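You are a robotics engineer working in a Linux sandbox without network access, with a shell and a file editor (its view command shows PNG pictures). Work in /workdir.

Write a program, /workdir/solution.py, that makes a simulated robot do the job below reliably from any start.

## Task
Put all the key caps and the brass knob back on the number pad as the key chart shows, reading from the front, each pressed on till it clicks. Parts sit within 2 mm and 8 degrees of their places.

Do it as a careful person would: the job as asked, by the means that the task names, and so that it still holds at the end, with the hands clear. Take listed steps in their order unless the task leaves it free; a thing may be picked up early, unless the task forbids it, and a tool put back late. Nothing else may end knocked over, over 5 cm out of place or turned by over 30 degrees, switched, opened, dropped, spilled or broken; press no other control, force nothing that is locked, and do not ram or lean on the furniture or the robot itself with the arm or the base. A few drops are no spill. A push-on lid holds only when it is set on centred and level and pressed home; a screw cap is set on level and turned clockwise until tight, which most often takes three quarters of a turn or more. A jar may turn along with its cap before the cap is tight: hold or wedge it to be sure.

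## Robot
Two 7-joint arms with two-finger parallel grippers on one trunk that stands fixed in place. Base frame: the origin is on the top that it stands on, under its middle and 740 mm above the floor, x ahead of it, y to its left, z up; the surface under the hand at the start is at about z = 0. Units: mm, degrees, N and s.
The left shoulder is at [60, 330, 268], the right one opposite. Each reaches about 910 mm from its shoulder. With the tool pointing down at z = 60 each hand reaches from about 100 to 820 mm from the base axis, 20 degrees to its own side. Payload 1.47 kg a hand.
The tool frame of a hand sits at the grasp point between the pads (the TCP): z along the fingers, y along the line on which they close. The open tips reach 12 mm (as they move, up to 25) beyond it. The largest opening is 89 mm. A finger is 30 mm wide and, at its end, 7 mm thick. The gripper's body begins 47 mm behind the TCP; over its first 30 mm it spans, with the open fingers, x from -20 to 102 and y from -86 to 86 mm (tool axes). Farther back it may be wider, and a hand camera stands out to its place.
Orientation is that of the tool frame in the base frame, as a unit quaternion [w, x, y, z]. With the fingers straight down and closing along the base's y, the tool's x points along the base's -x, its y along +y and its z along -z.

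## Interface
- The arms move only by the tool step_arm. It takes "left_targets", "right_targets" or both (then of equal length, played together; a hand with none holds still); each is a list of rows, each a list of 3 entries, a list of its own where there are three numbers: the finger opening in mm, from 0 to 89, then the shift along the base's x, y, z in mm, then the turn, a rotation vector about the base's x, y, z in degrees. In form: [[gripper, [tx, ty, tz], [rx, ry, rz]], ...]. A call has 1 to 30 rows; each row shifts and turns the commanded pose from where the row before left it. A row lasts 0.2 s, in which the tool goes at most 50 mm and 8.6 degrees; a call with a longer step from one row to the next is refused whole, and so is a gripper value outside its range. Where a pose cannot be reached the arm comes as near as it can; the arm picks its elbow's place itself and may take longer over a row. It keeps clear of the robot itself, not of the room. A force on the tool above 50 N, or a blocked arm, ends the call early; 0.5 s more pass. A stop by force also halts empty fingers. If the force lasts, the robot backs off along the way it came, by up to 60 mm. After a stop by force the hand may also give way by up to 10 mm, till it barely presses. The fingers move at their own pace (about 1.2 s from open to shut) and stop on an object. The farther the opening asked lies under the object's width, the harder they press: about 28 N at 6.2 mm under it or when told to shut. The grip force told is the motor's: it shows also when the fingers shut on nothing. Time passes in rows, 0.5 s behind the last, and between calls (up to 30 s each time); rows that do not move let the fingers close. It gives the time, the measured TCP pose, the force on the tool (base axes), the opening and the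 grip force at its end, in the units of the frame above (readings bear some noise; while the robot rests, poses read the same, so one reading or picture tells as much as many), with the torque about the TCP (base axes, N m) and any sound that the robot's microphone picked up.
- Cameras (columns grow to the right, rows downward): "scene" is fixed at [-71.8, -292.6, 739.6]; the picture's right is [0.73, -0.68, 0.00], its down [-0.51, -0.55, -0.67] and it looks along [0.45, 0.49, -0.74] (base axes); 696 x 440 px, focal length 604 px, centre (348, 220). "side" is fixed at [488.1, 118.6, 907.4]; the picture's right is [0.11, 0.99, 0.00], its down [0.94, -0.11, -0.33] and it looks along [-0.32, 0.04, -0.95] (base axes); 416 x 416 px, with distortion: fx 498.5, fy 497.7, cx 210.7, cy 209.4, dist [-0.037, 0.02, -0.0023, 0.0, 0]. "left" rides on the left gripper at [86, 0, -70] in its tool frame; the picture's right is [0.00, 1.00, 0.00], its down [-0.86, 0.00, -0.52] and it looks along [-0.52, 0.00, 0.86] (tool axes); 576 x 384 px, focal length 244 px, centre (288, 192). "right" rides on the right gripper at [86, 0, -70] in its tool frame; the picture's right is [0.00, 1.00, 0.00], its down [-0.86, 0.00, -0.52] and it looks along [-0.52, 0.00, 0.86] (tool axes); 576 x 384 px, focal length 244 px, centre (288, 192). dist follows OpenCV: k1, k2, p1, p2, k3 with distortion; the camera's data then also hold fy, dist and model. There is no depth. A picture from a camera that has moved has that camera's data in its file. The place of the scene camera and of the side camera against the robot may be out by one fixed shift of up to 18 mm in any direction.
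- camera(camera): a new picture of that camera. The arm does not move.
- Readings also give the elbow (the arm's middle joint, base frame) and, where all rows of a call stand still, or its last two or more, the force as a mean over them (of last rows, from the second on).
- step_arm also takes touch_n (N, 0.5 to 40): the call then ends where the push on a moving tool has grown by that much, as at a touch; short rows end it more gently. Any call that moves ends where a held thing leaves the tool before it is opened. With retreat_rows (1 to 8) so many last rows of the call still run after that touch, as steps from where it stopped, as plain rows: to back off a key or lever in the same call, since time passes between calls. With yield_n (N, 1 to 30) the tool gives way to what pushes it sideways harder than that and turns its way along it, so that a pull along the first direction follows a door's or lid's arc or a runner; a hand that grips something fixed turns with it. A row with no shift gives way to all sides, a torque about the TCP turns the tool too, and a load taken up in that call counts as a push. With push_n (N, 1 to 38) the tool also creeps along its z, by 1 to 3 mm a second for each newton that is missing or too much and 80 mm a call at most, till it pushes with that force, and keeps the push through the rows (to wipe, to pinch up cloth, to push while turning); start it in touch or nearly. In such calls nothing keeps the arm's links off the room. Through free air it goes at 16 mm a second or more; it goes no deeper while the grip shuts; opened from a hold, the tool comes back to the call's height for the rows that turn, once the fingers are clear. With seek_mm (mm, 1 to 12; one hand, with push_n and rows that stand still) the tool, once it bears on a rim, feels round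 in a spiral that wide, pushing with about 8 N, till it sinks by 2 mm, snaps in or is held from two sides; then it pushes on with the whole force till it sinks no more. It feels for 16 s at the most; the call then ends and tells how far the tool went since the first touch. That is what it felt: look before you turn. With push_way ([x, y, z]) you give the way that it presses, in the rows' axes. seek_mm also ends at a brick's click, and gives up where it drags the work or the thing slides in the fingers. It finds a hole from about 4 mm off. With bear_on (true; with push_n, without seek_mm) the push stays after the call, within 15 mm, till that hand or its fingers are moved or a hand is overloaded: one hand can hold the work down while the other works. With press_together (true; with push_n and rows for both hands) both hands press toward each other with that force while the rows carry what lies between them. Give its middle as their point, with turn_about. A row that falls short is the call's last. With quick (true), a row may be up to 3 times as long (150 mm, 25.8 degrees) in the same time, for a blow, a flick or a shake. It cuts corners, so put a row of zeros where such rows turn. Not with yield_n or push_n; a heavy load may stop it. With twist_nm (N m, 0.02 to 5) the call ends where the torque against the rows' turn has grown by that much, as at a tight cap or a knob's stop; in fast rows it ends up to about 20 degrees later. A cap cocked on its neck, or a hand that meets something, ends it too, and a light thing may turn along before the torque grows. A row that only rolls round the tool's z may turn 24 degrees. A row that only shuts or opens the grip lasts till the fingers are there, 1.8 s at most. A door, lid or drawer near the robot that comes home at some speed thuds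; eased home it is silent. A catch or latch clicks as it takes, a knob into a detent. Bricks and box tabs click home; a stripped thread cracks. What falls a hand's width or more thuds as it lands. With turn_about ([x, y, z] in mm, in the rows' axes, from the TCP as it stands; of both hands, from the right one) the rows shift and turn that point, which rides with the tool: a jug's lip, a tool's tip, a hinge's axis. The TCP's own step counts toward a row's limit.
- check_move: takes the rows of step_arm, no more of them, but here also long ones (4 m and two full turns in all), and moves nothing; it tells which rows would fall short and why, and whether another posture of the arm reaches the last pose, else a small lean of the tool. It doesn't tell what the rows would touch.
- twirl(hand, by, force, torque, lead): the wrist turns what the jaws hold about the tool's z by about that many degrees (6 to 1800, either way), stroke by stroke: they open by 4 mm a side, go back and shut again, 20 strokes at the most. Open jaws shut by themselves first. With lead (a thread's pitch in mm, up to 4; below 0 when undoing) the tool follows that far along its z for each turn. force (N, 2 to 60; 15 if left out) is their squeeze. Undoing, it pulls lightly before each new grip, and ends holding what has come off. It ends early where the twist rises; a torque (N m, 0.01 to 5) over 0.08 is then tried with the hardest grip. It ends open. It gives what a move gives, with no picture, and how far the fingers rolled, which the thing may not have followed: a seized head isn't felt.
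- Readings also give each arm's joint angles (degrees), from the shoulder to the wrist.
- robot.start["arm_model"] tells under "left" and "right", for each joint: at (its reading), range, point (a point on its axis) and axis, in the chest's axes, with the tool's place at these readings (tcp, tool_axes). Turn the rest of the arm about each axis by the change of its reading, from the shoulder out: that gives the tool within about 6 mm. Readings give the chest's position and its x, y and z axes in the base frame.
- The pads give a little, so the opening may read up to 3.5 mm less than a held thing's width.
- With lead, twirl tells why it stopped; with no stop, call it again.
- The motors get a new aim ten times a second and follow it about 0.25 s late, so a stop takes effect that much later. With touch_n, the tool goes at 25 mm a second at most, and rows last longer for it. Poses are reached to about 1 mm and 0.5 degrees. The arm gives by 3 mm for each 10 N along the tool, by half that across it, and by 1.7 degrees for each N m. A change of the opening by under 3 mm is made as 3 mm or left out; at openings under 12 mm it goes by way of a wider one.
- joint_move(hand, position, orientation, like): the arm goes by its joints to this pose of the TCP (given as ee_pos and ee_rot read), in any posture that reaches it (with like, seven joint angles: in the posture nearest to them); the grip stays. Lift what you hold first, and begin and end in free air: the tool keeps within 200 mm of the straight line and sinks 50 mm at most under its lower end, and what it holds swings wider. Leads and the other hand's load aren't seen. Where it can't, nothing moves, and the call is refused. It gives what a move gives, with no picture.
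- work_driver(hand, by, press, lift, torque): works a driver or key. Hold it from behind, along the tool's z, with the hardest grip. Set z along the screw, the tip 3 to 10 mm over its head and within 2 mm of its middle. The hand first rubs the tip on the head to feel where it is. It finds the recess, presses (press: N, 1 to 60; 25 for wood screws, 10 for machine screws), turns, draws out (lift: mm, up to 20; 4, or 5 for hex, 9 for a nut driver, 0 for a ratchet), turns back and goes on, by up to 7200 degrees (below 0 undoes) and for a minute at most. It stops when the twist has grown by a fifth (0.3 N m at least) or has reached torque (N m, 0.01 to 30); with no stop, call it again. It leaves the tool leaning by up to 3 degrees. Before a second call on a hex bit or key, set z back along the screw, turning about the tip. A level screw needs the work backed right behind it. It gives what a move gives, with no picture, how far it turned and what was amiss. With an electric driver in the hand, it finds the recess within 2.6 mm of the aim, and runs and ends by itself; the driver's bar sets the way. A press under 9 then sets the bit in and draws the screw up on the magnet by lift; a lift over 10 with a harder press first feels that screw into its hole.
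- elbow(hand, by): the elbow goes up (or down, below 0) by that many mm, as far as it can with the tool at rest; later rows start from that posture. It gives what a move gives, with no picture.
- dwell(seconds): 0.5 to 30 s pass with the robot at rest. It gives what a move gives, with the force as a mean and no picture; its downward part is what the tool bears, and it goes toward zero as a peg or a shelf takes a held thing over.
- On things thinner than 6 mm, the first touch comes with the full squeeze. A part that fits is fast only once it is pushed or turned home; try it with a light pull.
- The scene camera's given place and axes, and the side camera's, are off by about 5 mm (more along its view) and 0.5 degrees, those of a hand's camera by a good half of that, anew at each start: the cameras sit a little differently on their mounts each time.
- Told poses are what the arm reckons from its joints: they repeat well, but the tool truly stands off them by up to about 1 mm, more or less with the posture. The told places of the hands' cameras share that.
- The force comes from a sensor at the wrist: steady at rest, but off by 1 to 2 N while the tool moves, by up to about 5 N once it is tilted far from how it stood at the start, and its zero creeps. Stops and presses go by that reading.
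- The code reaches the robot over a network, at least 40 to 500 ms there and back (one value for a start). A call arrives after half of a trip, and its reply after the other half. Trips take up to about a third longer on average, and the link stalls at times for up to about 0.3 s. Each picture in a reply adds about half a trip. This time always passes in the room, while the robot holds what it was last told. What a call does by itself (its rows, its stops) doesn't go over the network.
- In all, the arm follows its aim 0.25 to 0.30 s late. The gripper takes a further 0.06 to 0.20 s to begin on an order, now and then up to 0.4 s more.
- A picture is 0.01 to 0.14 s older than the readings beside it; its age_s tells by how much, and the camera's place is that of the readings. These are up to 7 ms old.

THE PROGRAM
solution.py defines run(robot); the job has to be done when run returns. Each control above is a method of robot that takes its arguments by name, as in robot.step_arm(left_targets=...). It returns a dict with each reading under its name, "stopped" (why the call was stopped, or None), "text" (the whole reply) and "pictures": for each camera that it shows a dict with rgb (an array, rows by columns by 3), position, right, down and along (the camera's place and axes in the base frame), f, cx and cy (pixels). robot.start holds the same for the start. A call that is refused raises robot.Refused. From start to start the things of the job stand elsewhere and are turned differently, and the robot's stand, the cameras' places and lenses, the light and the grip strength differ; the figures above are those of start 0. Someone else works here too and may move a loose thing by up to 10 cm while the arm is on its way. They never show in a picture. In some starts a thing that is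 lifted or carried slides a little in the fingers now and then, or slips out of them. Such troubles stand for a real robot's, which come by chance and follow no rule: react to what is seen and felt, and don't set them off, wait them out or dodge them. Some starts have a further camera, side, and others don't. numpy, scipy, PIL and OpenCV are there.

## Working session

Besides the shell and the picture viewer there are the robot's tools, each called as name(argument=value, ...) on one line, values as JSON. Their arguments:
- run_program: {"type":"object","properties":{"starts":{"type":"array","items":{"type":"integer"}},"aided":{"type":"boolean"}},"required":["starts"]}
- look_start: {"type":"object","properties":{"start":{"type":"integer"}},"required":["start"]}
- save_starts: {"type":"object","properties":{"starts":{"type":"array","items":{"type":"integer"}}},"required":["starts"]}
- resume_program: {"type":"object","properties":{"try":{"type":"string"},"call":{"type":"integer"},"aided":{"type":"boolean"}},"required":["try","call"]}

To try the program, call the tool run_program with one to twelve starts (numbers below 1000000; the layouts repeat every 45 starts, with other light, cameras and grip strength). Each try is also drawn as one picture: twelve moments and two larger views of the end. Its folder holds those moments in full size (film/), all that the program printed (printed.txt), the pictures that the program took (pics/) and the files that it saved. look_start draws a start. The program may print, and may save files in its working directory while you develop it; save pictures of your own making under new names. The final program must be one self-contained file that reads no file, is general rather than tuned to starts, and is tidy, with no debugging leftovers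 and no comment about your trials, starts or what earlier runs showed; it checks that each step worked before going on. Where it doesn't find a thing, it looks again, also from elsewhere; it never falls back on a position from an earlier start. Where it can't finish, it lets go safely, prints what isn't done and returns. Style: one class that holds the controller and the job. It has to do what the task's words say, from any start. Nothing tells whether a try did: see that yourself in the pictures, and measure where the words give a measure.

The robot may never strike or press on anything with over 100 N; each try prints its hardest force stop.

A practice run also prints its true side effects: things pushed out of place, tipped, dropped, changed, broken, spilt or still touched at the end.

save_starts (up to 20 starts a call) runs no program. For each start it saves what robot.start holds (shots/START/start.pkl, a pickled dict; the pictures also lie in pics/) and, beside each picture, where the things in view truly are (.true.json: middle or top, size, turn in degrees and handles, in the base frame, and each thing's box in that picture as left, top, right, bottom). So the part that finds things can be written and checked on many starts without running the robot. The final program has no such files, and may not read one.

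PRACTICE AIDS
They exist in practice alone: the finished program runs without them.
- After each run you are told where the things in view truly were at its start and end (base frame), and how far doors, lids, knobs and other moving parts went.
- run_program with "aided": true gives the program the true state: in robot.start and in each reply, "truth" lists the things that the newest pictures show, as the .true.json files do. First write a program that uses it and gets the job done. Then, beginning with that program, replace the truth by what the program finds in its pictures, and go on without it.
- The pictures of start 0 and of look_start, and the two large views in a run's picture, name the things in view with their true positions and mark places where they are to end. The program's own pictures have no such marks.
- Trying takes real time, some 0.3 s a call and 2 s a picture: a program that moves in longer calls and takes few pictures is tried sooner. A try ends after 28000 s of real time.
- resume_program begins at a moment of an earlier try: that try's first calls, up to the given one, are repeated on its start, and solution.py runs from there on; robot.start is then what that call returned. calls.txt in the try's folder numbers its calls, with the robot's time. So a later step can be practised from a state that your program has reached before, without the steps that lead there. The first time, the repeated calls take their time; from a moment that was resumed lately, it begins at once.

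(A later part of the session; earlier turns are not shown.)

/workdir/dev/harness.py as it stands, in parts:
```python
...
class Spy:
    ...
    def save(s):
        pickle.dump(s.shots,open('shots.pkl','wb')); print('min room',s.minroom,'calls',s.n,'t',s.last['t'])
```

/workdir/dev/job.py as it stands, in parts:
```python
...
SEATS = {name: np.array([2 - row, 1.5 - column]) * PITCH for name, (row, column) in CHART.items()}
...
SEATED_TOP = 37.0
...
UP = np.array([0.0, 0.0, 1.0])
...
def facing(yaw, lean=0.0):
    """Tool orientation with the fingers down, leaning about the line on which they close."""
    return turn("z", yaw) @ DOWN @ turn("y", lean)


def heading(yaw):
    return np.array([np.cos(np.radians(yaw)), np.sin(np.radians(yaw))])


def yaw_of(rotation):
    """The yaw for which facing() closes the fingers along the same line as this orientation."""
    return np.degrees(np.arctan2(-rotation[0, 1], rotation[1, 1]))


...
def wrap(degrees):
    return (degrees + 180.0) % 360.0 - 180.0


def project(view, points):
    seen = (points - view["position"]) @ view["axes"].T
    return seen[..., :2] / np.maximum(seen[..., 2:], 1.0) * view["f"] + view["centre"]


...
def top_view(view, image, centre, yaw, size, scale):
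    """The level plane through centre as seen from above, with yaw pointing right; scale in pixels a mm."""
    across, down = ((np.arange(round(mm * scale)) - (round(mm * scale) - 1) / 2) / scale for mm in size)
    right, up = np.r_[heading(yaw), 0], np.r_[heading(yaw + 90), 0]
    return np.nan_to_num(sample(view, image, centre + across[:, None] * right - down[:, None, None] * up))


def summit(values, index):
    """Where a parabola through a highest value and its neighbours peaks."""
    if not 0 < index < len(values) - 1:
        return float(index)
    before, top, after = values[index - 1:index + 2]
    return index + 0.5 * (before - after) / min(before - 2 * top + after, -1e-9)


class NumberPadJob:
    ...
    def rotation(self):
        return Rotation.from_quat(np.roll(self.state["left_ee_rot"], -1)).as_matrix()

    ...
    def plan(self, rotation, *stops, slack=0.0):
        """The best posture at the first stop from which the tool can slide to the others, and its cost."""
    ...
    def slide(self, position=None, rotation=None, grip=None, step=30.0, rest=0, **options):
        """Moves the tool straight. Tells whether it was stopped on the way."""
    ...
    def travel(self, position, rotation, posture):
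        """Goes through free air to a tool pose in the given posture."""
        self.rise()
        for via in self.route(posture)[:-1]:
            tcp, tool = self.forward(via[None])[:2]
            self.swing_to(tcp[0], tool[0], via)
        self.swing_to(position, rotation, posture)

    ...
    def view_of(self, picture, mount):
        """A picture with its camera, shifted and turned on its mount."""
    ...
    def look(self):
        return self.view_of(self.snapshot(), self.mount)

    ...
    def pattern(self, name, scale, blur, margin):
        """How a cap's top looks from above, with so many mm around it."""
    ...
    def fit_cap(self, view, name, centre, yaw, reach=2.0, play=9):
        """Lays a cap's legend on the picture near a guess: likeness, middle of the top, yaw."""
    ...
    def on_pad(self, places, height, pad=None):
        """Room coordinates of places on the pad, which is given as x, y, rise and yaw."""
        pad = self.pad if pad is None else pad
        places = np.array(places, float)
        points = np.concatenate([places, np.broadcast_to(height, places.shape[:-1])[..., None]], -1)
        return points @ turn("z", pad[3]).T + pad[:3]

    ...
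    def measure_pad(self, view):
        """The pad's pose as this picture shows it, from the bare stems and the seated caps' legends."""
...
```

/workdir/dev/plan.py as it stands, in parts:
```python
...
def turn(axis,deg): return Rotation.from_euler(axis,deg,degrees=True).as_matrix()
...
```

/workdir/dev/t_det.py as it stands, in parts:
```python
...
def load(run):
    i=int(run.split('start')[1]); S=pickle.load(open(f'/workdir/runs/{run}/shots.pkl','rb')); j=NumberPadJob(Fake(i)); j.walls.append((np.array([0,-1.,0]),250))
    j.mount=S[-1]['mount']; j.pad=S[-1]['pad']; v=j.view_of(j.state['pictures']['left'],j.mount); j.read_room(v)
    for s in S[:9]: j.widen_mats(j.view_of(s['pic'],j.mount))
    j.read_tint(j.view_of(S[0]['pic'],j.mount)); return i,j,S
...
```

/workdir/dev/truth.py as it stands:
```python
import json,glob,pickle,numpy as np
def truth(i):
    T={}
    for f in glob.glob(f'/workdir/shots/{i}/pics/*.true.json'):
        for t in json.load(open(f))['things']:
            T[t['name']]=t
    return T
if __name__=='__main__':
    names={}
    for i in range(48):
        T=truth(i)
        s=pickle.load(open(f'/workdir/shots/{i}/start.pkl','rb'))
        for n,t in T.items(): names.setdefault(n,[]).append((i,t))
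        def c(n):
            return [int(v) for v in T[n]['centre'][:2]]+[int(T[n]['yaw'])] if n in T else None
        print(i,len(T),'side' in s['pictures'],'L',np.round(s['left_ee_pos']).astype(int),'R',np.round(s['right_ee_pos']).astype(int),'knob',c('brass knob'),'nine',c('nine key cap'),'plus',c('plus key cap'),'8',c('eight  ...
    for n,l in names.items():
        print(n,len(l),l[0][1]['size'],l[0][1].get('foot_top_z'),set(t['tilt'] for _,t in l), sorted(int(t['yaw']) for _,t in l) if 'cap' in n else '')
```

```bash
cd /workdir && sed -n 640,890p dev/job.py; cat dev/t_det.py; ls runs
```

```text
                    return
        raise Setback("the number pad was not found")

    def calibrate(self):
        """Finds how the camera sits on the hand, from a touch on a stem and views of the stems."""
        seats = np.array(list(SEATS.values()))
        middle = self.on_pad(SEATS["five"], STEM_TOP)
        sights, rises = [], []
        for yaw in self.pad[3] + np.array([0, 90, 180, 270]):
            high, low = np.r_[middle[:2], 150], np.r_[middle[:2] + 25 * heading(yaw), 72]
            cost, posture = self.plan(facing(yaw), high, low, middle + 24 * UP)
            if cost > 3:
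                continue
            self.travel(high, facing(yaw), posture)
            pictures = [self.snapshot()]
            self.slide(low)
            pictures.append(self.snapshot())
            self.slide(middle + 32 * UP, touch_n=8)
            if self.slide(middle + 18 * UP, step=0.8, touch_n=1.5):
                rises.append(self.position[2] - 24.2 - STEM_TOP)
            self.slide(np.r_[middle[:2], TRAVEL_Z], facing(yaw))
            for picture in pictures:
                view = self.view_of(picture, self.mount)
                spots, pad = self.red_spots(view), self.match_stems(view)
                if pad is not None:
                    stems = self.on_pad(seats, STEM_MIDDLE, pad)
                    gaps = np.linalg.norm(unproject(view, spots, STEM_MIDDLE)[:, None] - stems, axis=2)
                    near = gaps.min(1) < 6
                    sights.append((picture, spots[near], seats[gaps.argmin(1)[near]]))
        if len(rises) < 2 or len(sights) < 3:
            raise Setback("the pad could not be measured")
        rise = np.median(rises)

        def misfit(guess):
            pad = np.r_[guess[6:8], rise, guess[8]]
            return np.concatenate([(project(self.view_of(picture, guess[:6]), self.on_pad(places, STEM_MIDDLE, pad)) - spots).ravel()
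                                   for picture, spots, places in sights] + [guess[:3] / 5, guess[3:6] * 2])

        fit = least_squares(misfit, np.r_[self.mount, self.pad[[0, 1, 3]]], loss="soft_l1", f_scale=0.5)
        self.mount, self.pad = fit.x[:6], np.r_[fit.x[6:8], rise, fit.x[8]]
        self.read_room(self.view_of(self.robot.start["pictures"]["left"], self.mount))
        for picture, _, _ in sights:
            self.widen_mats(self.view_of(picture, self.mount))
        self.read_tint(self.view_of(sights[0][0], self.mount))
        print("calib", np.round(fit.x, 2), np.round(rises, 2), np.sqrt(np.mean(fit.fun ** 2)).round(2), [len(s[1]) for s in sights])

    def measure_pad(self, view):
        """The pad's pose as this picture shows it, from the bare stems and the seated caps' legends."""
        sights = []
        spots = self.red_spots(view)
        for name, seat in SEATS.items():
            height = SEATED_TOP if name in self.seated else STEM_MIDDLE
            expected = self.on_pad(seat, height)
            column, row = project(view, expected)
            if not 22 < row < 185:
                continue
            if name in self.seated:
                score, place, _ = self.fit_cap(view, name, expected, self.pad[3] - 90, 3.0, 0)
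                if score > LIKENESS.get(name, 0.87):
                    sights.append((seat, height, project(view, place), 1.0))
            elif len(spots):
                gaps = np.linalg.norm(unproject(view, spots, expected[2]) - expected, axis=1)
                shaded = any(np.linalg.norm(SEATS[other] - seat) < 31 for other in self.seated)
                if gaps.min() < 4:
                    sights.append((seat, height, spots[gaps.argmin()], 0.5 if shaded else 1.0))
        if len(sights) < 6:
            raise Setback("the pad is not seen where it was")
        seats, heights, pixels, weights = (np.array(part) for part in zip(*sights))

        def misfit(pad):
            misses = (project(view, self.on_pad(seats, heights, pad)) - pixels) * weights[:, None]
            return np.r_[misses.ravel(), (pad[2] - self.pad[2]) * 0.5]

        fit = least_squares(misfit, self.pad, loss="soft_l1", f_scale=0.4)
        print("   pad", len(sights), np.round(fit.x - self.pad, 2), np.sqrt(np.mean(fit.fun ** 2)).round(2))
        return fit.x

    # ---------------------------------------------------------------- searching

    def note_parts(self, view, spot, size):
        """Takes note of the loose parts that the picture shows around a spot."""
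        found = self.parts_in(view, spot, size)
        for name, (score, place, yaw) in found.items():
            on_pad = (np.abs((place - self.pad[:3]) @ turn("z", self.pad[3]))[:2] < (80, 55)).all()
            if name in self.seated or on_pad:
                continue
            rivals = [other for other, (_, there, _) in self.loose.items() if np.linalg.norm(there - place) < 14]
            if size < 100 or all(self.loose[other][0] < score for other in rivals + [name] if other in self.loose):
                for other in rivals:
                    del self.loose[other]
                self.loose[name] = score, place, yaw
        return found

    def search(self, names, near=None):
        """Looks over the mats and then around them, or around a spot, till the named parts are seen."""
        grid = self.pad[:2] + np.mgrid[-240:241:12, -380:381:12].reshape(2, -1).T
        points = np.c_[grid, np.full(len(grid), CAP_TOP)]
        inside = np.array([max(cv2.pointPolygonTest(mat, tuple(point), True) for mat in self.mats) for point in grid])
        worth = np.where(inside > -8, 1.0, 0.05 * (inside > -115))
        if near is not None:
            worth += 2.0 * (np.linalg.norm(grid - near[:2], axis=1) < 110)
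        for normal, offset in self.walls:
            worth[points @ normal > offset + 5] = 0
        worth[np.linalg.norm(grid - self.pivots[0, :2], axis=1) < 75] = 0
        neighbours = np.linalg.norm(grid[:, None] - grid, axis=2) < 70
        while worth.max() > 0 and not all(name in self.loose for name in names):
            spot = grid[(neighbours @ worth).argmax()]
            if not self.face(spot):
                worth[np.linalg.norm(grid - spot, axis=1) < 71] = 0
                continue
            view = self.look()
            self.note_parts(view, spot, 250)
            column, row = project(view, points).T
            away = np.linalg.norm(grid - spot, axis=1)
            worth[(np.abs(column - 288) < 250) & (row > 35) & (row < 200) & (away < 110) | (away < 40)] = 0

    # ---------------------------------------------------------------- handling a part

    def grip_width(self, name, quarter):
        return TOPS[name][1 - quarter % 2]

    def fingers_are_free(self, name, yaw, opening, offset):
        """Whether the open fingers, and the shut ones over the part, stand clear of the other loose parts."""
        place = self.loose[name][1][:2] + offset * heading(yaw)
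        fingers = [(tuple(place + side * (opening / 2 + 3) * heading(yaw + 90)), (33, 11), yaw) for side in (-1, 1)]
        for other, (_, there, angle) in self.loose.items():
            top = tuple(there[:2]), tuple(np.add(TOPS[other], 1)), angle
            if other != name and any(cv2.rotatedRectangleIntersection(finger, top)[0] for finger in fingers):
                return False
        return True

    def seat_of(self, name):
        return SHAFT if name == KNOB else SEATS[name]

    def pad_stops(self, name, yaw):
        """Where the tool goes at the pad: to arrive, to look, and down at the part's seat."""
        outlook = self.on_pad((0, 0), 0)[:2] + 35 * heading(yaw)
        return np.r_[outlook, TRAVEL_Z], np.r_[outlook, 80], self.on_pad(self.seat_of(name), SEATED_TOP + 25)

    def choose_grip(self, name):
        """The easiest upright grip with which the part can be taken and set on: cost, quarter turns, offset."""
        _, place, yaw = self.loose[name]
        options = [(np.inf, 0, 0)]
        for quarter in range(4):
            width = self.grip_width(name, quarter)
            pick_yaw, seat_yaw = yaw + 90 * quarter, self.pad[3] - 90 + 90 * quarter
            offset = next((by for by in (0, -6, 6) if self.fingers_are_free(name, pick_yaw, width + 10, by)), None)
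            if offset is None or name == KNOB and quarter % 2 == 0:
                continue
            low = place + np.r_[offset * heading(pick_yaw), 22]
            slack = max(0, width - 16) / 2
            cost = self.plan(facing(pick_yaw), np.r_[low[:2], TRAVEL_Z], low, slack=slack)[0]
            cost += self.plan(facing(seat_yaw), *self.pad_stops(name, seat_yaw), slack=slack)[0]
            options.append((cost + abs(offset) / 6 + slack / 20, quarter, offset))
        return min(options)

    def sight_again(self, name):
        """From close above: where the part lies now. Forgets it if it is gone."""
        _, place, _ = self.loose.pop(name)
        self.note_parts(self.look(), place[:2], 70)
        if name not in self.loose:
            self.lost_near = place
            raise Setback("it is no longer where it was seen")
        return self.loose[name]

    def pick(self, name, quarter, offset):
        """Takes the part by the top of its sides. Gives how far the top lies beyond the TCP."""
        _, place, yaw = self.loose[name]
        width, pick_yaw = self.grip_width(name, quarter), yaw + 90 * quarter
        above = np.r_[place[:2] + offset * heading(pick_yaw), TRAVEL_Z]
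        low = np.r_[above[:2], place[2] + 22]
        self.travel(above, facing(pick_yaw), self.plan(facing(pick_yaw), above, low)[1])
        self.slide(np.r_[above[:2], 86], grip=0)
        _, now, angle = self.sight_again(name)
        if np.linalg.norm(now - place) > 8 or abs(wrap(angle - yaw)) > 15:
            raise Setback("it has been moved")
        pick_yaw = angle + 90 * quarter
        over = now + np.r_[offset * heading(pick_yaw), tip_reach(0)]
        if self.slide(over + 4 * UP, facing(pick_yaw), touch_n=6):
            raise Setback("something stands in the way")
        if not self.slide(over - 7 * UP, step=0.7, touch_n=1.5):
            raise Setback("its top was not felt")
        top = self.position[2] - tip_reach(0)
        self.slide(np.r_[over[:2], top + tip_reach(0) + 3])
        self.slide(grip=width + 10, rest=1)
        self.settle(np.r_[over[:2], top + tip_reach(width) - GRIP_DEPTH])
        self.slide(grip=width - 7, rest=2)
        beyond = self.position[2] - top
        print("   top", round(top, 2), "depth", round(tip_reach(width) - beyond, 2), "opening", self.state["left_opening"])
        self.slide(np.r_[self.aim[:2], TRAVEL_Z])
        if abs(self.state["left_opening"] - width - 0.6) > 2.5:
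            raise Setback("it did not come up in the fingers")
        del self.loose[name]
        self.free_spots.append(now[:2])
        return beyond

    def held_place(self, view, name, quarter, offset, beyond):
        """Where the held part's top is, in the tool's axes."""
        expected = self.position + self.rotation @ (offset, 0, beyond)
        if name == KNOB:
            score, place, _ = self.fit_knob(view, expected, 4)
        else:
            score, place, yaw = self.fit_cap(view, name, expected, yaw_of(self.rotation) - 90 * quarter, 4)
            print("   yaw in hand", round(wrap(yaw - yaw_of(self.rotation) + 90 * quarter), 1), end="")
        held = (place - self.position) @ self.rotation
        print("   held", round(score, 2), np.round(held, 2), self.state["left_opening"])
        return held

    def set_on(self, name, quarter, offset, beyond):
        yaw = self.pad[3] - 90 + 90 * quarter
        stops = self.pad_stops(name, yaw)
        self.travel(stops[0], facing(yaw), self.plan(facing(yaw), *stops)[1])
        self.slide(stops[1])
        view = self.look()
        pad = self.measure_pad(view)
        held = self.held_place(view, name, quarter, offset, beyond)
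        rotation = facing(pad[3] - 90 + 90 * quarter)
        height = 15 if name == KNOB else 12
        landing = self.on_pad(self.seat_of(name), STEM_TOP + height, pad) - rotation @ held
        self.slide(np.r_[landing[:2], 80], rotation)
        self.slide(landing + 5 * UP, touch_n=4)
        self.settle(landing + 1.2 * UP, 0.3)
        touched = self.slide(self.aim - 8 * UP, step=0.6, touch_n=2)
        print("   sunk", round(landing[2] - self.position[2], 2), touched, np.round(self.position - landing, 2), self.state["left_wrist_force"])
        self.slide(grip=self.grip_width(name, quarter) + 8, rest=2)
        self.slide(np.r_[landing[:2], 75])
        self.slide(grip=0, rest=1)
        view = self.look()
        top = self.on_pad(self.seat_of(name), SEATED_TOP + 1.1, pad)
        fit = self.fit_knob(view, top, 4) if name == KNOB else self.fit_cap(view, name, top, pad[3] - 90, 4)
        print("   lies", round(fit[0], 2), np.round((fit[1] - top) @ rotation, 2), round(wrap(fit[2] - pad[3] + 90), 1))
        self.slide(top + (tip_reach(0) + 8) * UP, touch_n=4)
        self.slide(top + (tip_reach(0) - 8) * UP, step=0.8, touch_n=2)
        first = self.position[2] - tip_reach(0) - pad[2]
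        for force in (16, 26, 36):
            self.slide(rest=6, push_n=force)
            clicked = "snap" in self.state["text"]
            print("   press", force, round(first, 2), round(self.position[2] - tip_reach(0) - pad[2], 2), clicked, self.state["left_wrist_force"])
            if clicked:
                break
        self.aim = self.position
        self.slide(np.r_[self.aim[:2], TRAVEL_Z])
        self.seated.add(name)
import sys; sys.path.insert(0,'/workdir/dev')
from job import *
import pickle,time,re
from truth import truth
class Fake:
    def __init__(s,i): s.start=pickle.load(open(f'/workdir/shots/{i%45}/start.pkl','rb'))
def load(run):
    i=int(run.split('start')[1]); S=pickle.load(open(f'/workdir/runs/{run}/shots.pkl','rb')); j=NumberPadJob(Fake(i)); j.walls.append((np.array([0,-1.,0]),250))
    j.mount=S[-1]['mount']; j.pad=S[-1]['pad']; v=j.view_of(j.state['pictures']['left'],j.mount); j.read_room(v)
    for s in S[:9]: j.widen_mats(j.view_of(s['pic'],j.mount))
    j.read_tint(j.view_of(S[0]['pic'],j.mount)); return i,j,S
if __name__=='__main__':
  for run in sys.argv[1:]:
    i,j,S=load(run); T=truth(i%45); print(run,j.tint); good={}; bad=[]; t0=time.time(); n=0
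    for k,s in enumerate(S):
        if s['tag']!='survey': continue
        v=j.view_of(s['pic'],j.mount); spot=unproject(v,np.array([[288,125.]]),16)[0,:2]; n+=1
        for name,(sc,p,yaw) in j.parts_in(v,spot,240).items():
            t=T.get('brass knob' if name=='knob' else name+' key cap')
            ok=(np.linalg.norm(p[:2]-t['centre'][:2])<4 and(name=='knob' or abs(wrap(yaw-t['yaw']))<12)) if t else min(np.linalg.norm(p[:2]-t['centre'][:2]) for t in T.values())>15 and min(abs(cv2.pointPolygonTest(m,tuple(p[:2]),True)) if cv2.pointPolygonTest(m,tuple(p[:2]),False)<0 else 0 for m in j.mats)==0
            if ok: good.setdefault(name,[]).append('%d'%(sc*100)+('/%+d'%round(wrap(yaw-t['yaw'])) if t and name!='knob' else ''))
            else: bad.append((k,name,round(float(sc),2),p[:2].astype(int).tolist()))
    print(' ',{n:' '.join(good.get(n,[])) for n in TOPS}); print('  bad',[b for b in bad if b[2]>.6],round((time.time()-t0)/n,1),'s')
002_start1
005_start0
006_start1
007_start0
008_start0
009_start0
010_start13
010_start3
010_start30
011_start11
011_start20
011_start22
011_start35
011_start4
012_start30
013_start30
```

View /workdir/start0/pics/000_side.png

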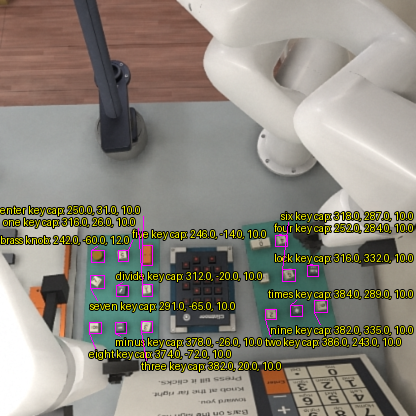

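```bash
cd /workdir && ls runs/013_start30 && cat runs/013_start30/printed.txt | cut -c1-200 | head -90; sed -n 145,178p runs/013_start30/log.txt | cut -c1-260
```

```text
calls.txt
film.png
log.txt
printed.txt
shots.pkl
solution.py
calib [ -0.57  -2.12  -4.89   0.07   0.18  -0.02 319.68 132.71  -4.35] [1.1 0.9 0.2 0. ] 0.32 [17, 16, 17, 17, 17, 17, 17, 16]
18 13
five 0.22 0 0 call 40
   top 17.04 depth 3.22 opening 15.6
   pad 14 [ 0.37  0.02  0.28 -0.11] 0.18
   yaw in hand -1.6   held 0.84 [ 1.68  0.39 21.76] 15.6
   sunk 3.59 True [-0.07  0.82 -3.59] [0.9, 0.1, 0.6]
   lies 0.45 [-0.54 -0.39  0.  ] 1.4
   press 16 38.31 36.81 True [-0.9, 0.8, 16.0]
eight 0.28 0 0 call 69
   top 15.64 depth 2.32 opening 15.3
   pad 14 [-0.09 -0.68 -0.51  0.12] 0.18
   yaw in hand 0.0   held 0.87 [ 0.01  0.22 22.66] 15.3
   sunk 1.69 True [-0.07 -0.02 -1.69] [1.1, 0.4, 0.3]
   lies 0.53 [ 0.82 -3.92  0.  ] -9.0
   press 16 38.31 36.81 True [-4.3, 3.1, 16.2]
two 0.18 0 0 call 102
   top 16.44 depth 2.62 opening 15.3
   pad 14 [ 0.77 -0.73 -0.14  0.01] 0.21
   yaw in hand -1.0   held 0.82 [-0.29 -0.19 22.36] 15.3
   sunk 1.87 True [-0.08  0.11 -1.87] [1.1, 0.2, 0.6]
   lies 0.4 [0.03 0.66 0.  ] 9.0
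   press 16 37.73 36.33 True [-5.4, 2.6, 15.7]
four 0.64 2 0 call 133
   top 16.44 depth 3.42 opening 15.9
   pad 12 [ 0.53 -0.93 -0.13 -0.09] 0.15
   yaw in hand -0.3   held 0.88 [-0.1   0.39 21.56] 15.9
   sunk 0.17 True [-0.2  -0.13 -0.17] [1.2, 0.5, 0.1]
   lies 0.34 [1.54 3.81 0.  ] 9.0
   press 16 38.63 38.23 False [-2.3, 2.1, 17.0]
   press 26 38.63 38.13 False [-4.5, 3.4, 28.0]
   press 36 38.63 38.03 False [-6.3, 3.9, 36.2]
six 0.07 2 0 call 164
   top 16.54 depth 3.02 opening 15.6
   pad 12 [ 0.86 -1.15 -0.04 -0.03] 0.14
   yaw in hand -2.2   held 0.9 [ 0.52 -0.16 21.96] 15.6
   sunk 0.77 True [-0.09 -0.49 -0.77] [1.4, -0.1, 0.4]
   lies 0.47 [-0.26  2.16  0.  ] -0.2
   press 16 38.63 37.03 True [-0.4, 1.4, 15.5]
enter 0.16 1 0 call 193
   top 16.74 depth 2.52 opening 15.3
   pad 10 [ 0.83 -0.59  0.15 -0.11] 0.22
   yaw in hand 2.7   held 0.42 [ 0.95  0.59 22.46] 15.3
   sunk 3.15 True [-0.3   0.11 -3.15] [1.0, 0.4, -0.2]
   lies 0.32 [ 3.13 -0.56  0.  ] 3.5
   press 16 38.24 37.14 True [-2.4, 2.8, 16.8]
zero 0.16 2 0 call 220
   top 16.34 depth 2.82 opening 15.6
   pad 12 [ 0.99 -1.02 -0.16 -0.03] 0.13
   yaw in hand -0.3   held 0.57 [ 0.21 -0.14 22.16] 15.3
   sunk 1.05 True [-0.11 -0.01 -1.05] [0.7, 0.5, 0.3]
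   lies 0.36 [0.16 4.02 0.  ] 9.0
   press 16 38.55 37.25 True [-0.8, 2.4, 17.7]
minus 0.3 2 0 call 249
   top 17.54 depth 2.62 opening 15.3
   pad 12 [ 0.87 -0.83 -0.21 -0.01] 0.14
   yaw in hand 0.2   held 0.93 [ 0.3   0.22 22.36] 15.3
   sunk 2.8 True [ 0.1   0.03 -2.8 ] [0.9, 0.4, 0.2]
   lies 0.27 [-3.97 -0.55  0.  ] -5.7
   press 16 38.7 37.4 True [-2.7, 2.0, 14.9]
knob 0.34 1 0 call 281
   top 20.44 depth 0.24 opening 12.3
min room 30 calls 294 t 466.2
Traceback (most recent call last):
  File "solution.py", line 15, in run
    spy.tag='pick '+name; beyond=j.pick(name,quarter,offset)
                                 ~~~~~~^^^^^^^^^^^^^^^^^^^^^
  File "/workdir/dev/job.py", line 831, in pick
    raise Setback("it did not come up in the fingers")
job.Setback: it did not come up in the fingers
145 step_ t 246.3 [275.5, 311.3, 37.9] F [1.3, 0.3, -0.5] op 24.9 0.1 q [-101  -16   94  152 -146  -30   44]  cl [30 34 28  8] 
146 step_ t 248.2 [275.5, 311.3, 38.0] F [1.3, 0.4, -0.4] op 15.9 19.3 q [-101  -16   94  152 -146  -30   44]  cl [30 34 28  8] 
147 step_ t 249.7 [275.8, 311.5, 105.8] F [1.4, 0.4, -0.5] op 15.9 19.0 q [ -71  -22   62  149 -151  -44   49]  cl [34 32 23 76] 
148 joint t 251.3 [322.4, 166.6, 104.7] F [1.1, 0.2, -0.3] op 15.9 19.1 q [ -80  -32   94  132 -138  -52   72] 1 cl [152  68  36  75] 
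149 step_ t 252.4 [322.3, 167.8, 79.4] F [1.1, 0.3, -0.4] op 15.9 19.1 q [ -84  -33   99  134 -134  -49   69]  cl [140  69  40  50] 
150 PICTURE 23 set four
151 step_ t 253.9 [322.5, 159.6, 79.7] F [1.3, 0.4, -0.7] op 15.9 19.2 q [ -84  -34  100  133 -133  -50   69]  cl [139  65  41  50] 
152 step_ t 255.2 [322.4, 160.2, 67.8] F [1.1, 0.4, -0.1] op 15.6 19.0 q [ -86  -34  102  134 -132  -48   68]  cl [133  65  42  38] 
153 step_ t 256.8 [322.9, 160.1, 64.5] F [0.8, 0.5, 0.1] op 15.6 19.3 q [ -87  -34  103  134 -131  -48   67]  cl [131  65  43  35] 
154 step_ t 258.5 [322.6, 160.0, 63.1] F [1.2, 0.5, 0.1] op 15.6 19.2 q [ -87  -34  103  134 -131  -48   67]  cl [131  66  43  33] ['stopped in row 5 (left hand): the force on the tool changed by as much as was asked; the commanded pose now li']
155 step_ t 260.3 [322.6, 160.0, 63.0] F [1.4, 0.4, 0.0] op 22.8 0.0 q [ -87  -34  103  134 -131  -48   67]  cl [131  66  43  33] 
156 step_ t 261.3 [323.6, 160.4, 74.8] F [1.2, 0.3, -0.3] op 22.8 0.0 q [ -85  -34  101  133 -132  -49   68]  cl [136  64  42  45] 
157 step_ t 262.9 [322.4, 160.4, 74.6] F [1.3, 0.0, -0.2] op 0.0 22.8 q [ -85  -34  101  134 -132  -49   68]  cl [137  64  42  45] 
158 PICTURE 24 set four
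159 step_ t 264.2 [322.4, 160.1, 70.2] F [0.9, 0.4, -0.1] op 0.0 22.5 q [ -85  -34  101  134 -132  -49   68]  cl [134  64  42  40] 
160 step_ t 267.2 [322.7, 160.3, 63.3] F [1.1, 0.1, 0.7] op 0.0 22.4 q [ -87  -35  103  134 -131  -48   67]  cl [131  64  44  34] ['heard: snap', 'stopped in row 11 (left hand): the force on the tool changed by as much as was asked; the commanded pose now l']
161 step_ t 269.4 [322.9, 160.3, 62.9] F [-2.3, 2.1, 17.0] op 0.0 21.9 q [ -87  -35  103  134 -130  -48   66]  cl [130  64  44  33] 
162 step_ t 271.6 [323.0, 160.3, 62.8] F [-4.5, 3.4, 28.0] op 0.0 21.8 q [ -87  -35  103  134 -130  -48   66]  cl [130  65  44  33] 
163 step_ t 273.8 [322.8, 160.3, 62.7] F [-6.3, 3.9, 36.2] op 0.0 22.2 q [ -87  -35  103  134 -130  -48   66]  cl [130  64  44  32] 
164 step_ t 275.0 [322.5, 160.3, 92.3] F [1.2, 0.9, -0.4] op 0.0 22.6 q [ -82  -35   96  132 -134  -52   69]  cl [145  58  40  62] 
165 joint t 277.5 [341.0, 294.0, 105.2] F [1.0, 0.4, -0.9] op 0.0 23.0 q [ -97  -31   87  138 -137  -51   46] 2 cl [41 92 37 75] 
166 step_ t 279.2 [340.7, 295.1, 86.3] F [1.3, 0.5, -0.3] op 0.0 22.1 q [-101  -31   91  139 -135  -48   44]  cl [38 90 39 56] 
167 PICTURE 25 pick six
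168 step_ t 282.3 [339.9, 294.6, 44.5] F [1.1, 0.1, -0.4] op 0.0 22.6 q [-110  -32  101  142 -129  -42   38]  cl [36 90 38 14] 
169 step_ t 284.4 [340.0, 294.4, 40.8] F [1.2, -0.1, -0.1] op 0.0 21.9 q [-111  -32  102  142 -128  -42   38]  cl [36 91 38 11] ['stopped in row 7 (left hand): the force on the tool changed by as much as was asked; the commanded pose now li']
170 step_ t 285.4 [339.8, 294.5, 44.6] F [1.1, 0.2, -0.5] op 0.0 22.0 q [-110  -32  101  142 -128  -42   38]  cl [36 90 38 15] 
171 step_ t 287.2 [339.9, 294.3, 44.4] F [1.1, 0.2, -0.5] op 24.9 0.0 q [-110  -32  101  142 -128  -42   38]  cl [36 90 38 14] 
172 step_ t 289.2 [340.5, 294.9, 39.0] F [0.9, -0.1, -0.1] op 24.9 0.0 q [-111  -33  103  142 -127  -42   37]  cl [35 91 38  9] 
173 step_ t 290.2 [340.6, 294.7, 39.1] F [0.9, 0.1, -0.1] op 24.9 0.2 q [-111  -33  103  142 -127  -42   37]  cl [35 91 38  9] 
174 step_ t 291.2 [339.3, 294.4, 38.4] F [1.3, 0.5, -0.2] op 24.9 0.1 q [-111  -32  103  142 -127  -42   37]  cl [36 90 38  9] 
175 step_ t 292.2 [339.5, 294.6, 38.6] F [1.3, 0.2, -0.3] op 24.9 0.1 q [-111  -32  103  142 -127  -42   37]  cl [35 90 38  9] 
176 step_ t 293.1 [340.5, 294.2, 38.5] F [1.0, 0.3, -0.2] op 24.9 0.0 q [-111  -33  103  142 -127  -42   37]  cl [35 92 38  9] 
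177 step_ t 295.2 [340.5, 294.2, 38.5] F [1.0, 0.3, 0.0] op 15.6 19.1 q [-111  -33  103  142 -127  -42   37]  cl [36 91 38  8] 
178 step_ t 296.6 [340.2, 294.4, 105.7] F [1.3, 0.5, -0.5] op 15.6 19.2 q [ -97  -32   86  138 -137  -52   46]  cl [40 92 37 76] 
```

```bash
cd /workdir && cat > dev/t_seat.py <<'E'
import sys; sys.path.insert(0,'/workdir/dev')
from t_det import *
run=sys.argv[1]
i,j,S=load(run)
order=[]
tiles=[]
for k,s in enumerate(S):
    if not s['tag'].startswith('set'): continue
    name=s['tag'].split()[1]
    if name in order: continue
    j.seated=set(order); order.append(name)
    v=j.view_of(s['pic'],j.mount); pad=j.measure_pad(v); out=[]
    for n in order[:-1]:
        e=j.on_pad(SEATS[n],SEATED_TOP,pad); c,r=project(v,e)
        if 22<r<190:
            sc,p,y=j.fit_cap(v,n,e,pad[3]-90,3)
            out.append('%s %.2f %s %.1f'%(n,sc,np.round(((p-e)@turn('z',pad[3]))[:2],1),wrap(y-pad[3]+90)))
    print(k,name,round(yaw_of(Rotation.from_quat(np.roll(s['state']['left_ee_rot'],-1)).as_matrix())),out)
    tiles.append(cv2.resize(s['pic']['rgb'][20:240,178:398],None,fx=2.5,fy=2.5,interpolation=cv2.INTER_CUBIC))
cv2.imwrite('/tmp/a.png',np.hstack(tiles[-4:-1])[...,::-1])
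E
python dev/t_seat.py 013_start30
```

```text
   pad 14 [ 0.37  0.02  0.28 -0.11] 0.18
14 five -94 []
   pad 14 [-0.09 -0.68 -0.52  0.12] 0.18
17 eight -94 ['five 0.94 [0.1 0.4] -0.6']
   pad 14 [ 0.77 -0.73 -0.14  0.01] 0.21
20 two -94 ['five 0.94 [0.1 0.2] -0.0', 'eight 0.94 [-0.1  0.3] 0.4']
   pad 12 [ 0.53 -0.93 -0.13 -0.09] 0.15
23 four 86 ['five 0.94 [-0.  -0.1] 0.3', 'eight 0.96 [-0.1  0. ] 0.5', 'two 0.94 [ 0.3 -0.2] -0.5']
   pad 12 [ 0.86 -1.15 -0.04 -0.03] 0.14
26 six 86 ['five 0.95 [-0. -0.] 0.0', 'eight 0.95 [-0.1  0. ] 0.4', 'two 0.93 [ 0.3 -0.1] -0.5']
   pad 10 [ 0.83 -0.59  0.15 -0.11] 0.22
29 enter -4 ['five 0.93 [-0.2  0. ] 0.2', 'two 0.92 [ 0.1 -0.1] -0.3', 'four 0.93 [0.4 0.1] 0.1', 'six 0.94 [-0.1  0.2] -0.3']
   pad 12 [ 0.99 -1.02 -0.16 -0.03] 0.13
32 zero 86 ['five 0.94 [-0. -0.] -0.5', 'eight 0.94 [-0.1  0. ] 0.4', 'two 0.92 [ 0.2 -0.2] -0.5', 'six 0.94 [-0.  0.] -0.2', 'enter 0.85 [0. 0.] -0.3']
   pad 12 [ 0.87 -0.83 -0.21 -0.01] 0.14
35 minus 86 ['five 0.93 [-0. -0.] -0.5', 'eight 0.95 [-0.1  0. ] 0.2', 'two 0.93 [ 0.2 -0.2] -0.5', 'six 0.94 [0. 0.] -0.3', 'enter 0.85 [0. 0.] -0.1']
```

View /tmp/a.png

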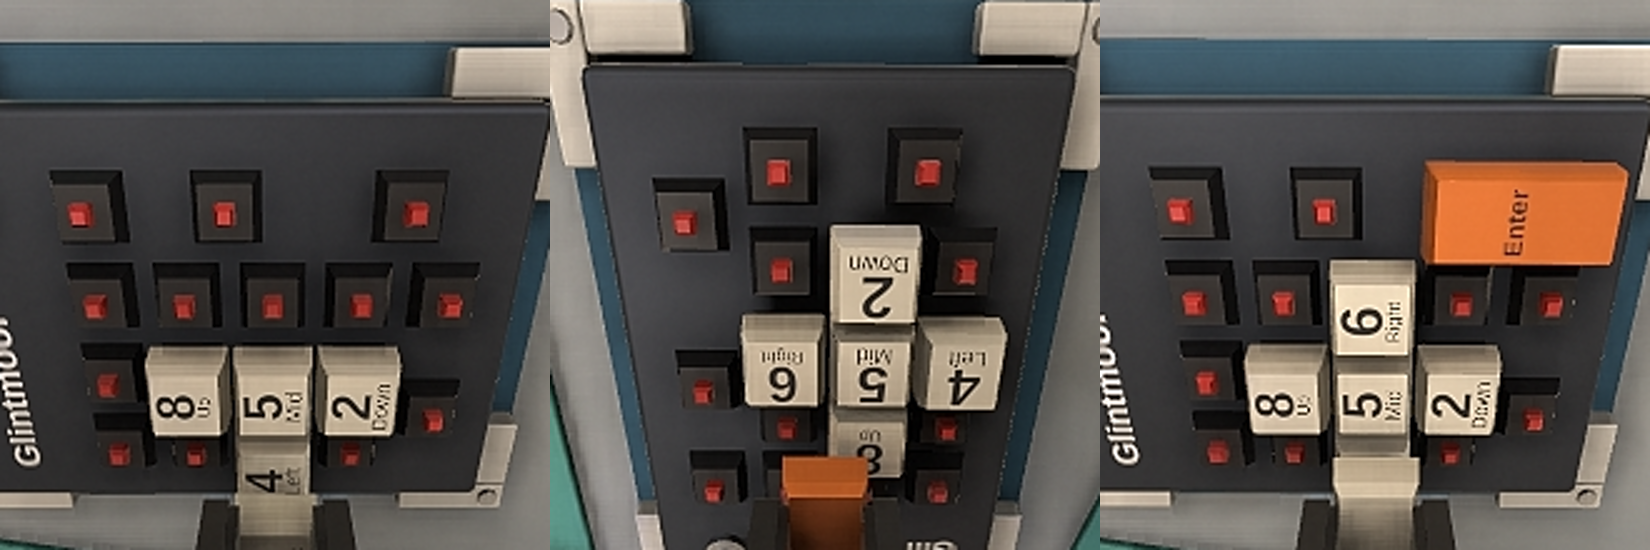

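```bash
cd /workdir && sed -n 150,166p runs/013_start30/calls.txt | cut -c1-200; cat > solution.py <<'E'
import sys
sys.path.insert(0,'/workdir/dev')
from job import *
from harness import Spy
import t_det
def run(robot):
    i,j,S=t_det.load('013_start30')
    spy=Spy(robot); spy.job=j; j.robot=spy; j.state=robot.start; j.aim,j.aim_rot=j.position,j.rotation; j.grip=23
    try:
        rot=j.rotation; p0=j.position; q0=j.joints
        top=j.on_pad(SEATS['four'],37)
        def side():
            yaw=j.pad[3]+180
            R=facing(yaw,-28)
            p=top+np.r_[62*heading(yaw),45]
            c,q=j.plan(R,np.r_[p[:2],120],p); print(c)
            j.travel(np.r_[p[:2],120],R,q); j.slide(p,grip=70,rest=2); j.look()
        side()
        j.travel(np.r_[p0[:2],105],rot,j.plan(rot,np.r_[p0[:2],105])[1]); j.slide(grip=0,rest=1)
        j.slide([322.5,160.2,68],rest=1)
        for k in range(22):
            j.slide(j.aim-0.5*UP); print(j.position,j.state['left_wrist_force'],'snap' in j.state['text'])
            if j.state['left_wrist_force'][2]>18: break
        side()
    finally: spy.save()
E
```

```text
150 252.7 s camera
151 253.9 s step_arm
152 255.2 s step_arm
153 256.8 s step_arm
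154 258.5 s step_arm
155 260.3 s step_arm
156 261.3 s step_arm
157 262.9 s step_arm
158 263.1 s camera
159 264.2 s step_arm
160 267.2 s step_arm
161 269.4 s step_arm
162 271.6 s step_arm
163 273.8 s step_arm
164 275.0 s step_arm
165 277.5 s joint_move
166 279.2 s step_arm
```

resume_program(try="013_start30", call=156, aided=true)

```text
start 30: the program ran to its end; ended at 305 s after 35 calls; force stops 0; side effects: none; picture: runs/014_start30/film.png
truly, at the start (base frame, mm): brass knob middle [254.0, -52.0, 12.0], turned 86.0 degrees; lock key cap middle [351.0, 340.0, 10.0], turned -115.0 degrees; divide key cap middle [323.0, -11.0, 10.0], turned -100.0 degrees; times key cap middle [404.0, 279.0, 10.0], turned -105.0 degrees; minus key cap middle [389.0, -16.0, 10.0], turned -89.0 degrees; seven key cap middle [319.0, -57.0, 10.0], turned 176.0 degrees; eight key cap middle [385.0, -62.0, 10.0], turned -4.0 degrees; nine key cap middle [434.0, 332.0, 10.0], turned -63.0 degrees; plus key cap middle [288.0, 357.0, 10.0], turned -105.0 degrees; four key cap middle [276.0, 313.0, 10.0], turned -99.0 degrees; five key cap middle [257.0, -6.0, 10.0], turned -84.0 degrees; six key cap middle [340.0, 296.0, 10.0], turned -93.0 degrees; one key cap middle [326.0, 35.0, 10.0], turned -86.0 degrees; two key cap middle [392.0, 234.0, 10.0], turned -113.0 degrees; three key cap middle [406.0, 37.0, 10.0], turned 93.0 degrees; enter key cap middle [260.0, 40.0, 10.0], turned -94.0 degrees
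truly, at the end (base frame, mm): brass knob middle [254.0, -52.0, 12.0], turned 86.0 degrees; lock key cap middle [351.0, 340.0, 10.0], turned -115.0 degrees; divide key cap middle [323.0, -11.0, 10.0], turned -100.0 degrees; times key cap middle [404.0, 279.0, 10.0], turned -105.0 degrees; minus key cap middle [389.0, -16.0, 10.0], turned -89.0 degrees; seven key cap middle [319.0, -57.0, 10.0], turned 176.0 degrees; eight key cap middle [341.0, 141.0, 31.0], turned -94.0 degrees; nine key cap middle [434.0, 332.0, 10.0], turned -63.0 degrees; plus key cap middle [288.0, 357.0, 10.0], turned -105.0 degrees; four key cap middle [323.0, 162.0, 31.0], turned -94.0 degrees; five key cap middle [322.0, 143.0, 31.0], turned -94.0 degrees; six key cap middle [340.0, 296.0, 10.0], turned -93.0 degrees; one key cap middle [326.0, 35.0, 10.0], turned -86.0 degrees; two key cap middle [303.0, 144.0, 31.0], turned -95.0 degrees; three key cap middle [406.0, 37.0, 10.0], turned 93.0 degrees; enter key cap middle [260.0, 40.0, 10.0], turned -94.0 degrees
0.2645587800540432
[322.3 160.   67. ] [1.1, 0.3, -0.1] False
[322.3 160.   67. ] [1.2, 0.5, -0.3] False
[322.3 159.9  66.1] [1.1, 0.5, -0.3] False
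[322.3 160.   66.1] [1.2, 0.4, -0.3] False
[322.5 160.   65. ] [0.9, 0.2, -0.3] False
[322.5 160.   65.1] [1.1, 0.4, -0.4] False
[322.3 160.1  63.9] [1.3, 0.2, -0.2] False
[322.3 160.1  64. ] [1.1, 0.2, -0.3] False
[322.3 160.2  62.8] [1.2, 0.2, -0.4] False
[322.3 160.1  62.9] [1.1, 0.1, -0.4] False
[322.5 160.1  62.3] [0.9, 0.5, 1.5] False
[322.4 160.1  62.3] [1.2, 0.3, 1.4] False
[322.5 159.9  62.4] [0.7, 0.5, 3.0] False
[322.5 159.9  62.4] [0.6, 0.5, 3.1] False
[322.6 159.9  62.2] [-0.6, 0.9, 6.0] False
[322.6 159.9  62.2] [-0.5, 1.1, 6.0] False
[322.8 159.9  62. ] [-1.3, 1.4, 8.8] False
[322.9 159.9  61.9] [-1.2, 1.2, 8.7] False
[322.6 160.3  61.3] [-1.4, 1.6, 8.3] True
[322.7 160.3  61.3] [-1.8, 1.9, 9.8] False
[322.8 160.3  61.3] [-3.2, 2.4, 13.1] False
[322.9 160.3  61.3] [-3.1, 2.6, 13.1] False
0.10332757146240457
min room 99 calls 35 t 304.7
```

```bash
cd /workdir && cat > dev/show.py <<'E'
import sys,pickle,cv2,numpy as np
run=sys.argv[1]; S=pickle.load(open(f'/workdir/runs/{run}/shots.pkl','rb'))
ks=[int(k) for k in sys.argv[2].split(',')]
x0,y0,x1,y1=[int(k) for k in sys.argv[3].split(',')] if len(sys.argv)>3 else (0,0,576,384)
z=float(sys.argv[4]) if len(sys.argv)>4 else 1; cols=int(sys.argv[5]) if len(sys.argv)>5 else 3
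T=[cv2.resize(S[k]['pic']['rgb'][y0:y1,x0:x1],None,fx=z,fy=z,interpolation=cv2.INTER_CUBIC) for k in ks]
for t,k in zip(T,ks): cv2.putText(t,f"{k} {S[k]['tag']}",(3,12),0,0.45,(255,255,0))
cols=min(cols,len(T))
while len(T)%cols: T.append(T[0]*0)
cv2.imwrite('/tmp/a.png',np.vstack([np.hstack(T[i:i+cols]) for i in range(0,len(T),cols)])[...,::-1])
E
python dev/show.py 014_start30 0,1 170,40,410,300 3
```

```text
(no output)
```

View /tmp/a.png

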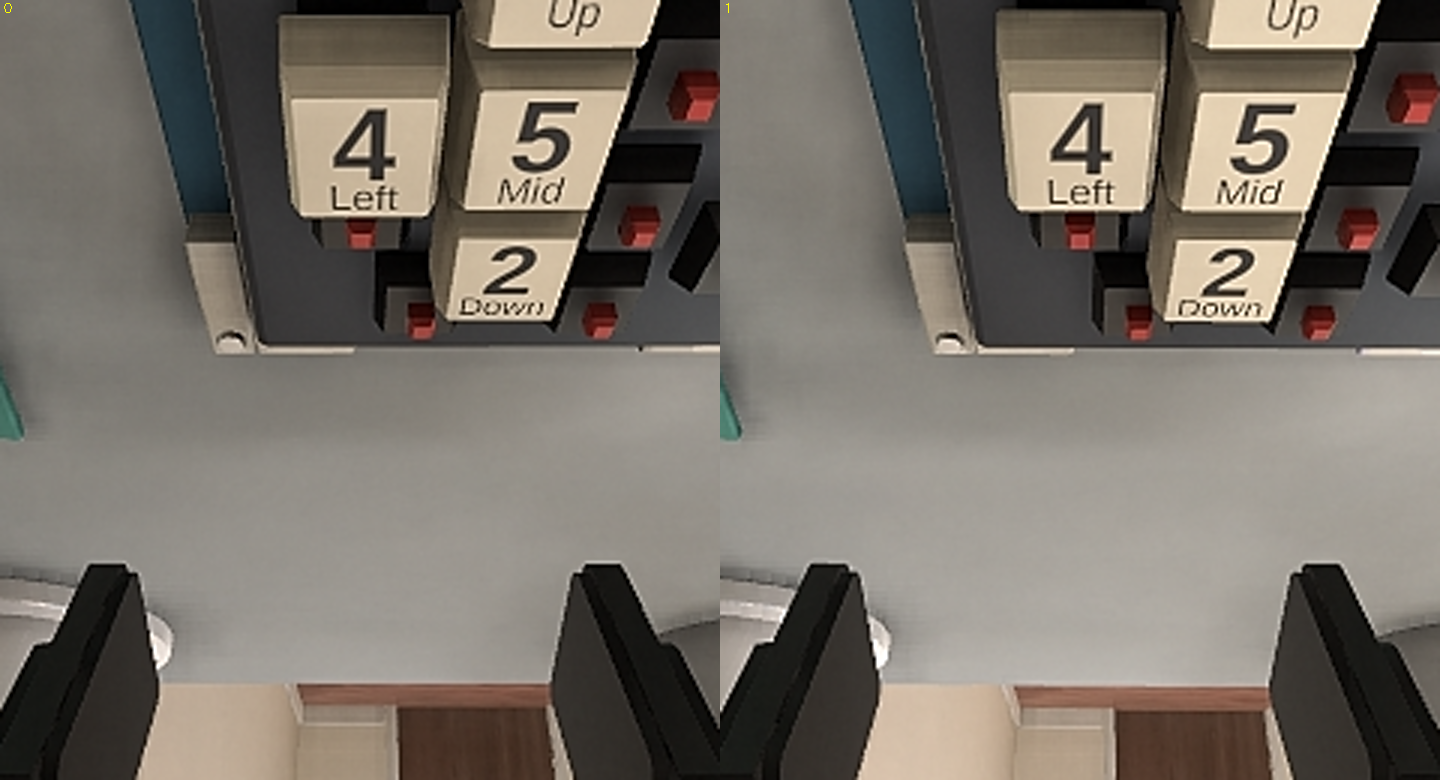

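```bash
cd /workdir && cat > dev/t_hand.py <<'E'
import sys; sys.path.insert(0,'/workdir/dev')
from t_det import *
i,j,S=load('013_start30')
def match2(view,image,pattern,scale,centre,yaw,reach,order=2):
    size=(np.array(pattern.shape[::-1])+2*round(reach*scale))/scale
    patch=top_view(view,image,centre,yaw,size,scale); patch=patch-patch.mean()
    r,c=np.mgrid[-1:1:pattern.shape[0]*1j,-1:1:pattern.shape[1]*1j]
    B=[r**a*c**b for a in range(order+1) for b in range(order+1-a)]+[pattern]
    Q,R=np.linalg.qr(np.reshape(B,(len(B),-1)).T); Q=Q*np.sign(np.diag(R))
    C=[cv2.matchTemplate(patch,q.reshape(pattern.shape).astype(np.float32),cv2.TM_CCORR) for q in Q.T]
    E=cv2.matchTemplate(patch**2,np.ones_like(pattern),cv2.TM_CCORR)-sum(x**2 for x in C[:-1])
    scores=C[-1]/np.sqrt(np.maximum(E,1e-6))
    row,column=np.unravel_index(scores.argmax(),scores.shape)
    right,down=np.array([summit(scores[row],column),summit(scores[:,column],row)])-round(reach*scale)
    return scores.max(),centre+np.r_[right*heading(yaw)-down*heading(yaw+90),0]/scale
info={'five':(0,21.76),'eight':(0,22.66),'two':(0,22.36),'four':(2,21.56),'six':(2,21.96),'enter':(1,22.46),'zero':(2,22.16),'minus':(2,22.36)}
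done=[];tiles=[];raw=[]
for k,s in enumerate(S):
    if not s['tag'].startswith('set'): continue
    name=s['tag'].split()[1]
    if name in done: continue
    done.append(name); j.state=s['state']; q,b=info[name]; v=j.view_of(s['pic'],j.mount)
    e=j.position+j.rotation@(0,0,b); yaw=yaw_of(j.rotation)-90*q; out=[]
    for img,order in((v['grey'],0),(np.log(v['grey']+10),1),(np.log(v['grey']+10),2)):
        best=[]
        for blur in(0.25,0.55,0.9):
            p=j.pattern(name,4,blur,-0.9); h,w=p.shape
            if name!='plus': p=p[h//2-26:h//2+26,w//2-26:w//2+26]
            best.append(match2(v,img,p,4,e,yaw,4,order))
        sc,pl=max(best,key=lambda x:x[0]); out.append('%.2f %s'%(sc,np.round(((pl-j.position)@j.rotation)[:2],2)))
    print(name,out)
    tiles.append(top_view(v,v['rgb'],e,yaw_of(j.rotation)+90,(24,44),8)); raw.append(cv2.resize(s['pic']['rgb'][190:286,264:312],None,fx=4,fy=4,interpolation=cv2.INTER_CUBIC))
cv2.imwrite('/tmp/a.png',np.vstack([np.hstack(tiles),np.hstack(raw)])[...,::-1])
E
python dev/t_hand.py
```

```text
five ['0.84 [1.66 0.4 ]', '0.89 [1.63 0.4 ]', '0.92 [1.63 0.4 ]']
eight ['0.87 [0.01 0.22]', '0.93 [-0.01  0.23]', '0.95 [-0.02  0.22]']
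two ['0.82 [-0.28 -0.19]', '0.90 [-0.3  -0.18]', '0.93 [-0.31 -0.18]']
four ['0.88 [-0.1   0.39]', '0.94 [-0.1   0.39]', '0.94 [-0.1  0.4]']
six ['0.90 [ 0.56 -0.15]', '0.95 [ 0.57 -0.15]', '0.95 [ 0.57 -0.14]']
enter ['0.47 [0.67 0.13]', '0.68 [0.64 0.12]', '0.82 [0.65 0.1 ]']
zero ['0.87 [ 0.29 -0.17]', '0.96 [ 0.33 -0.18]', '0.96 [ 0.33 -0.16]']
minus ['0.93 [0.31 0.22]', '0.92 [0.27 0.22]', '0.95 [0.31 0.22]'][ WARN:0@0.932] global loadsave.cpp:1063 imwrite_ Unsupported depth image for selected encoder is fallbacked to CV_8U.
```

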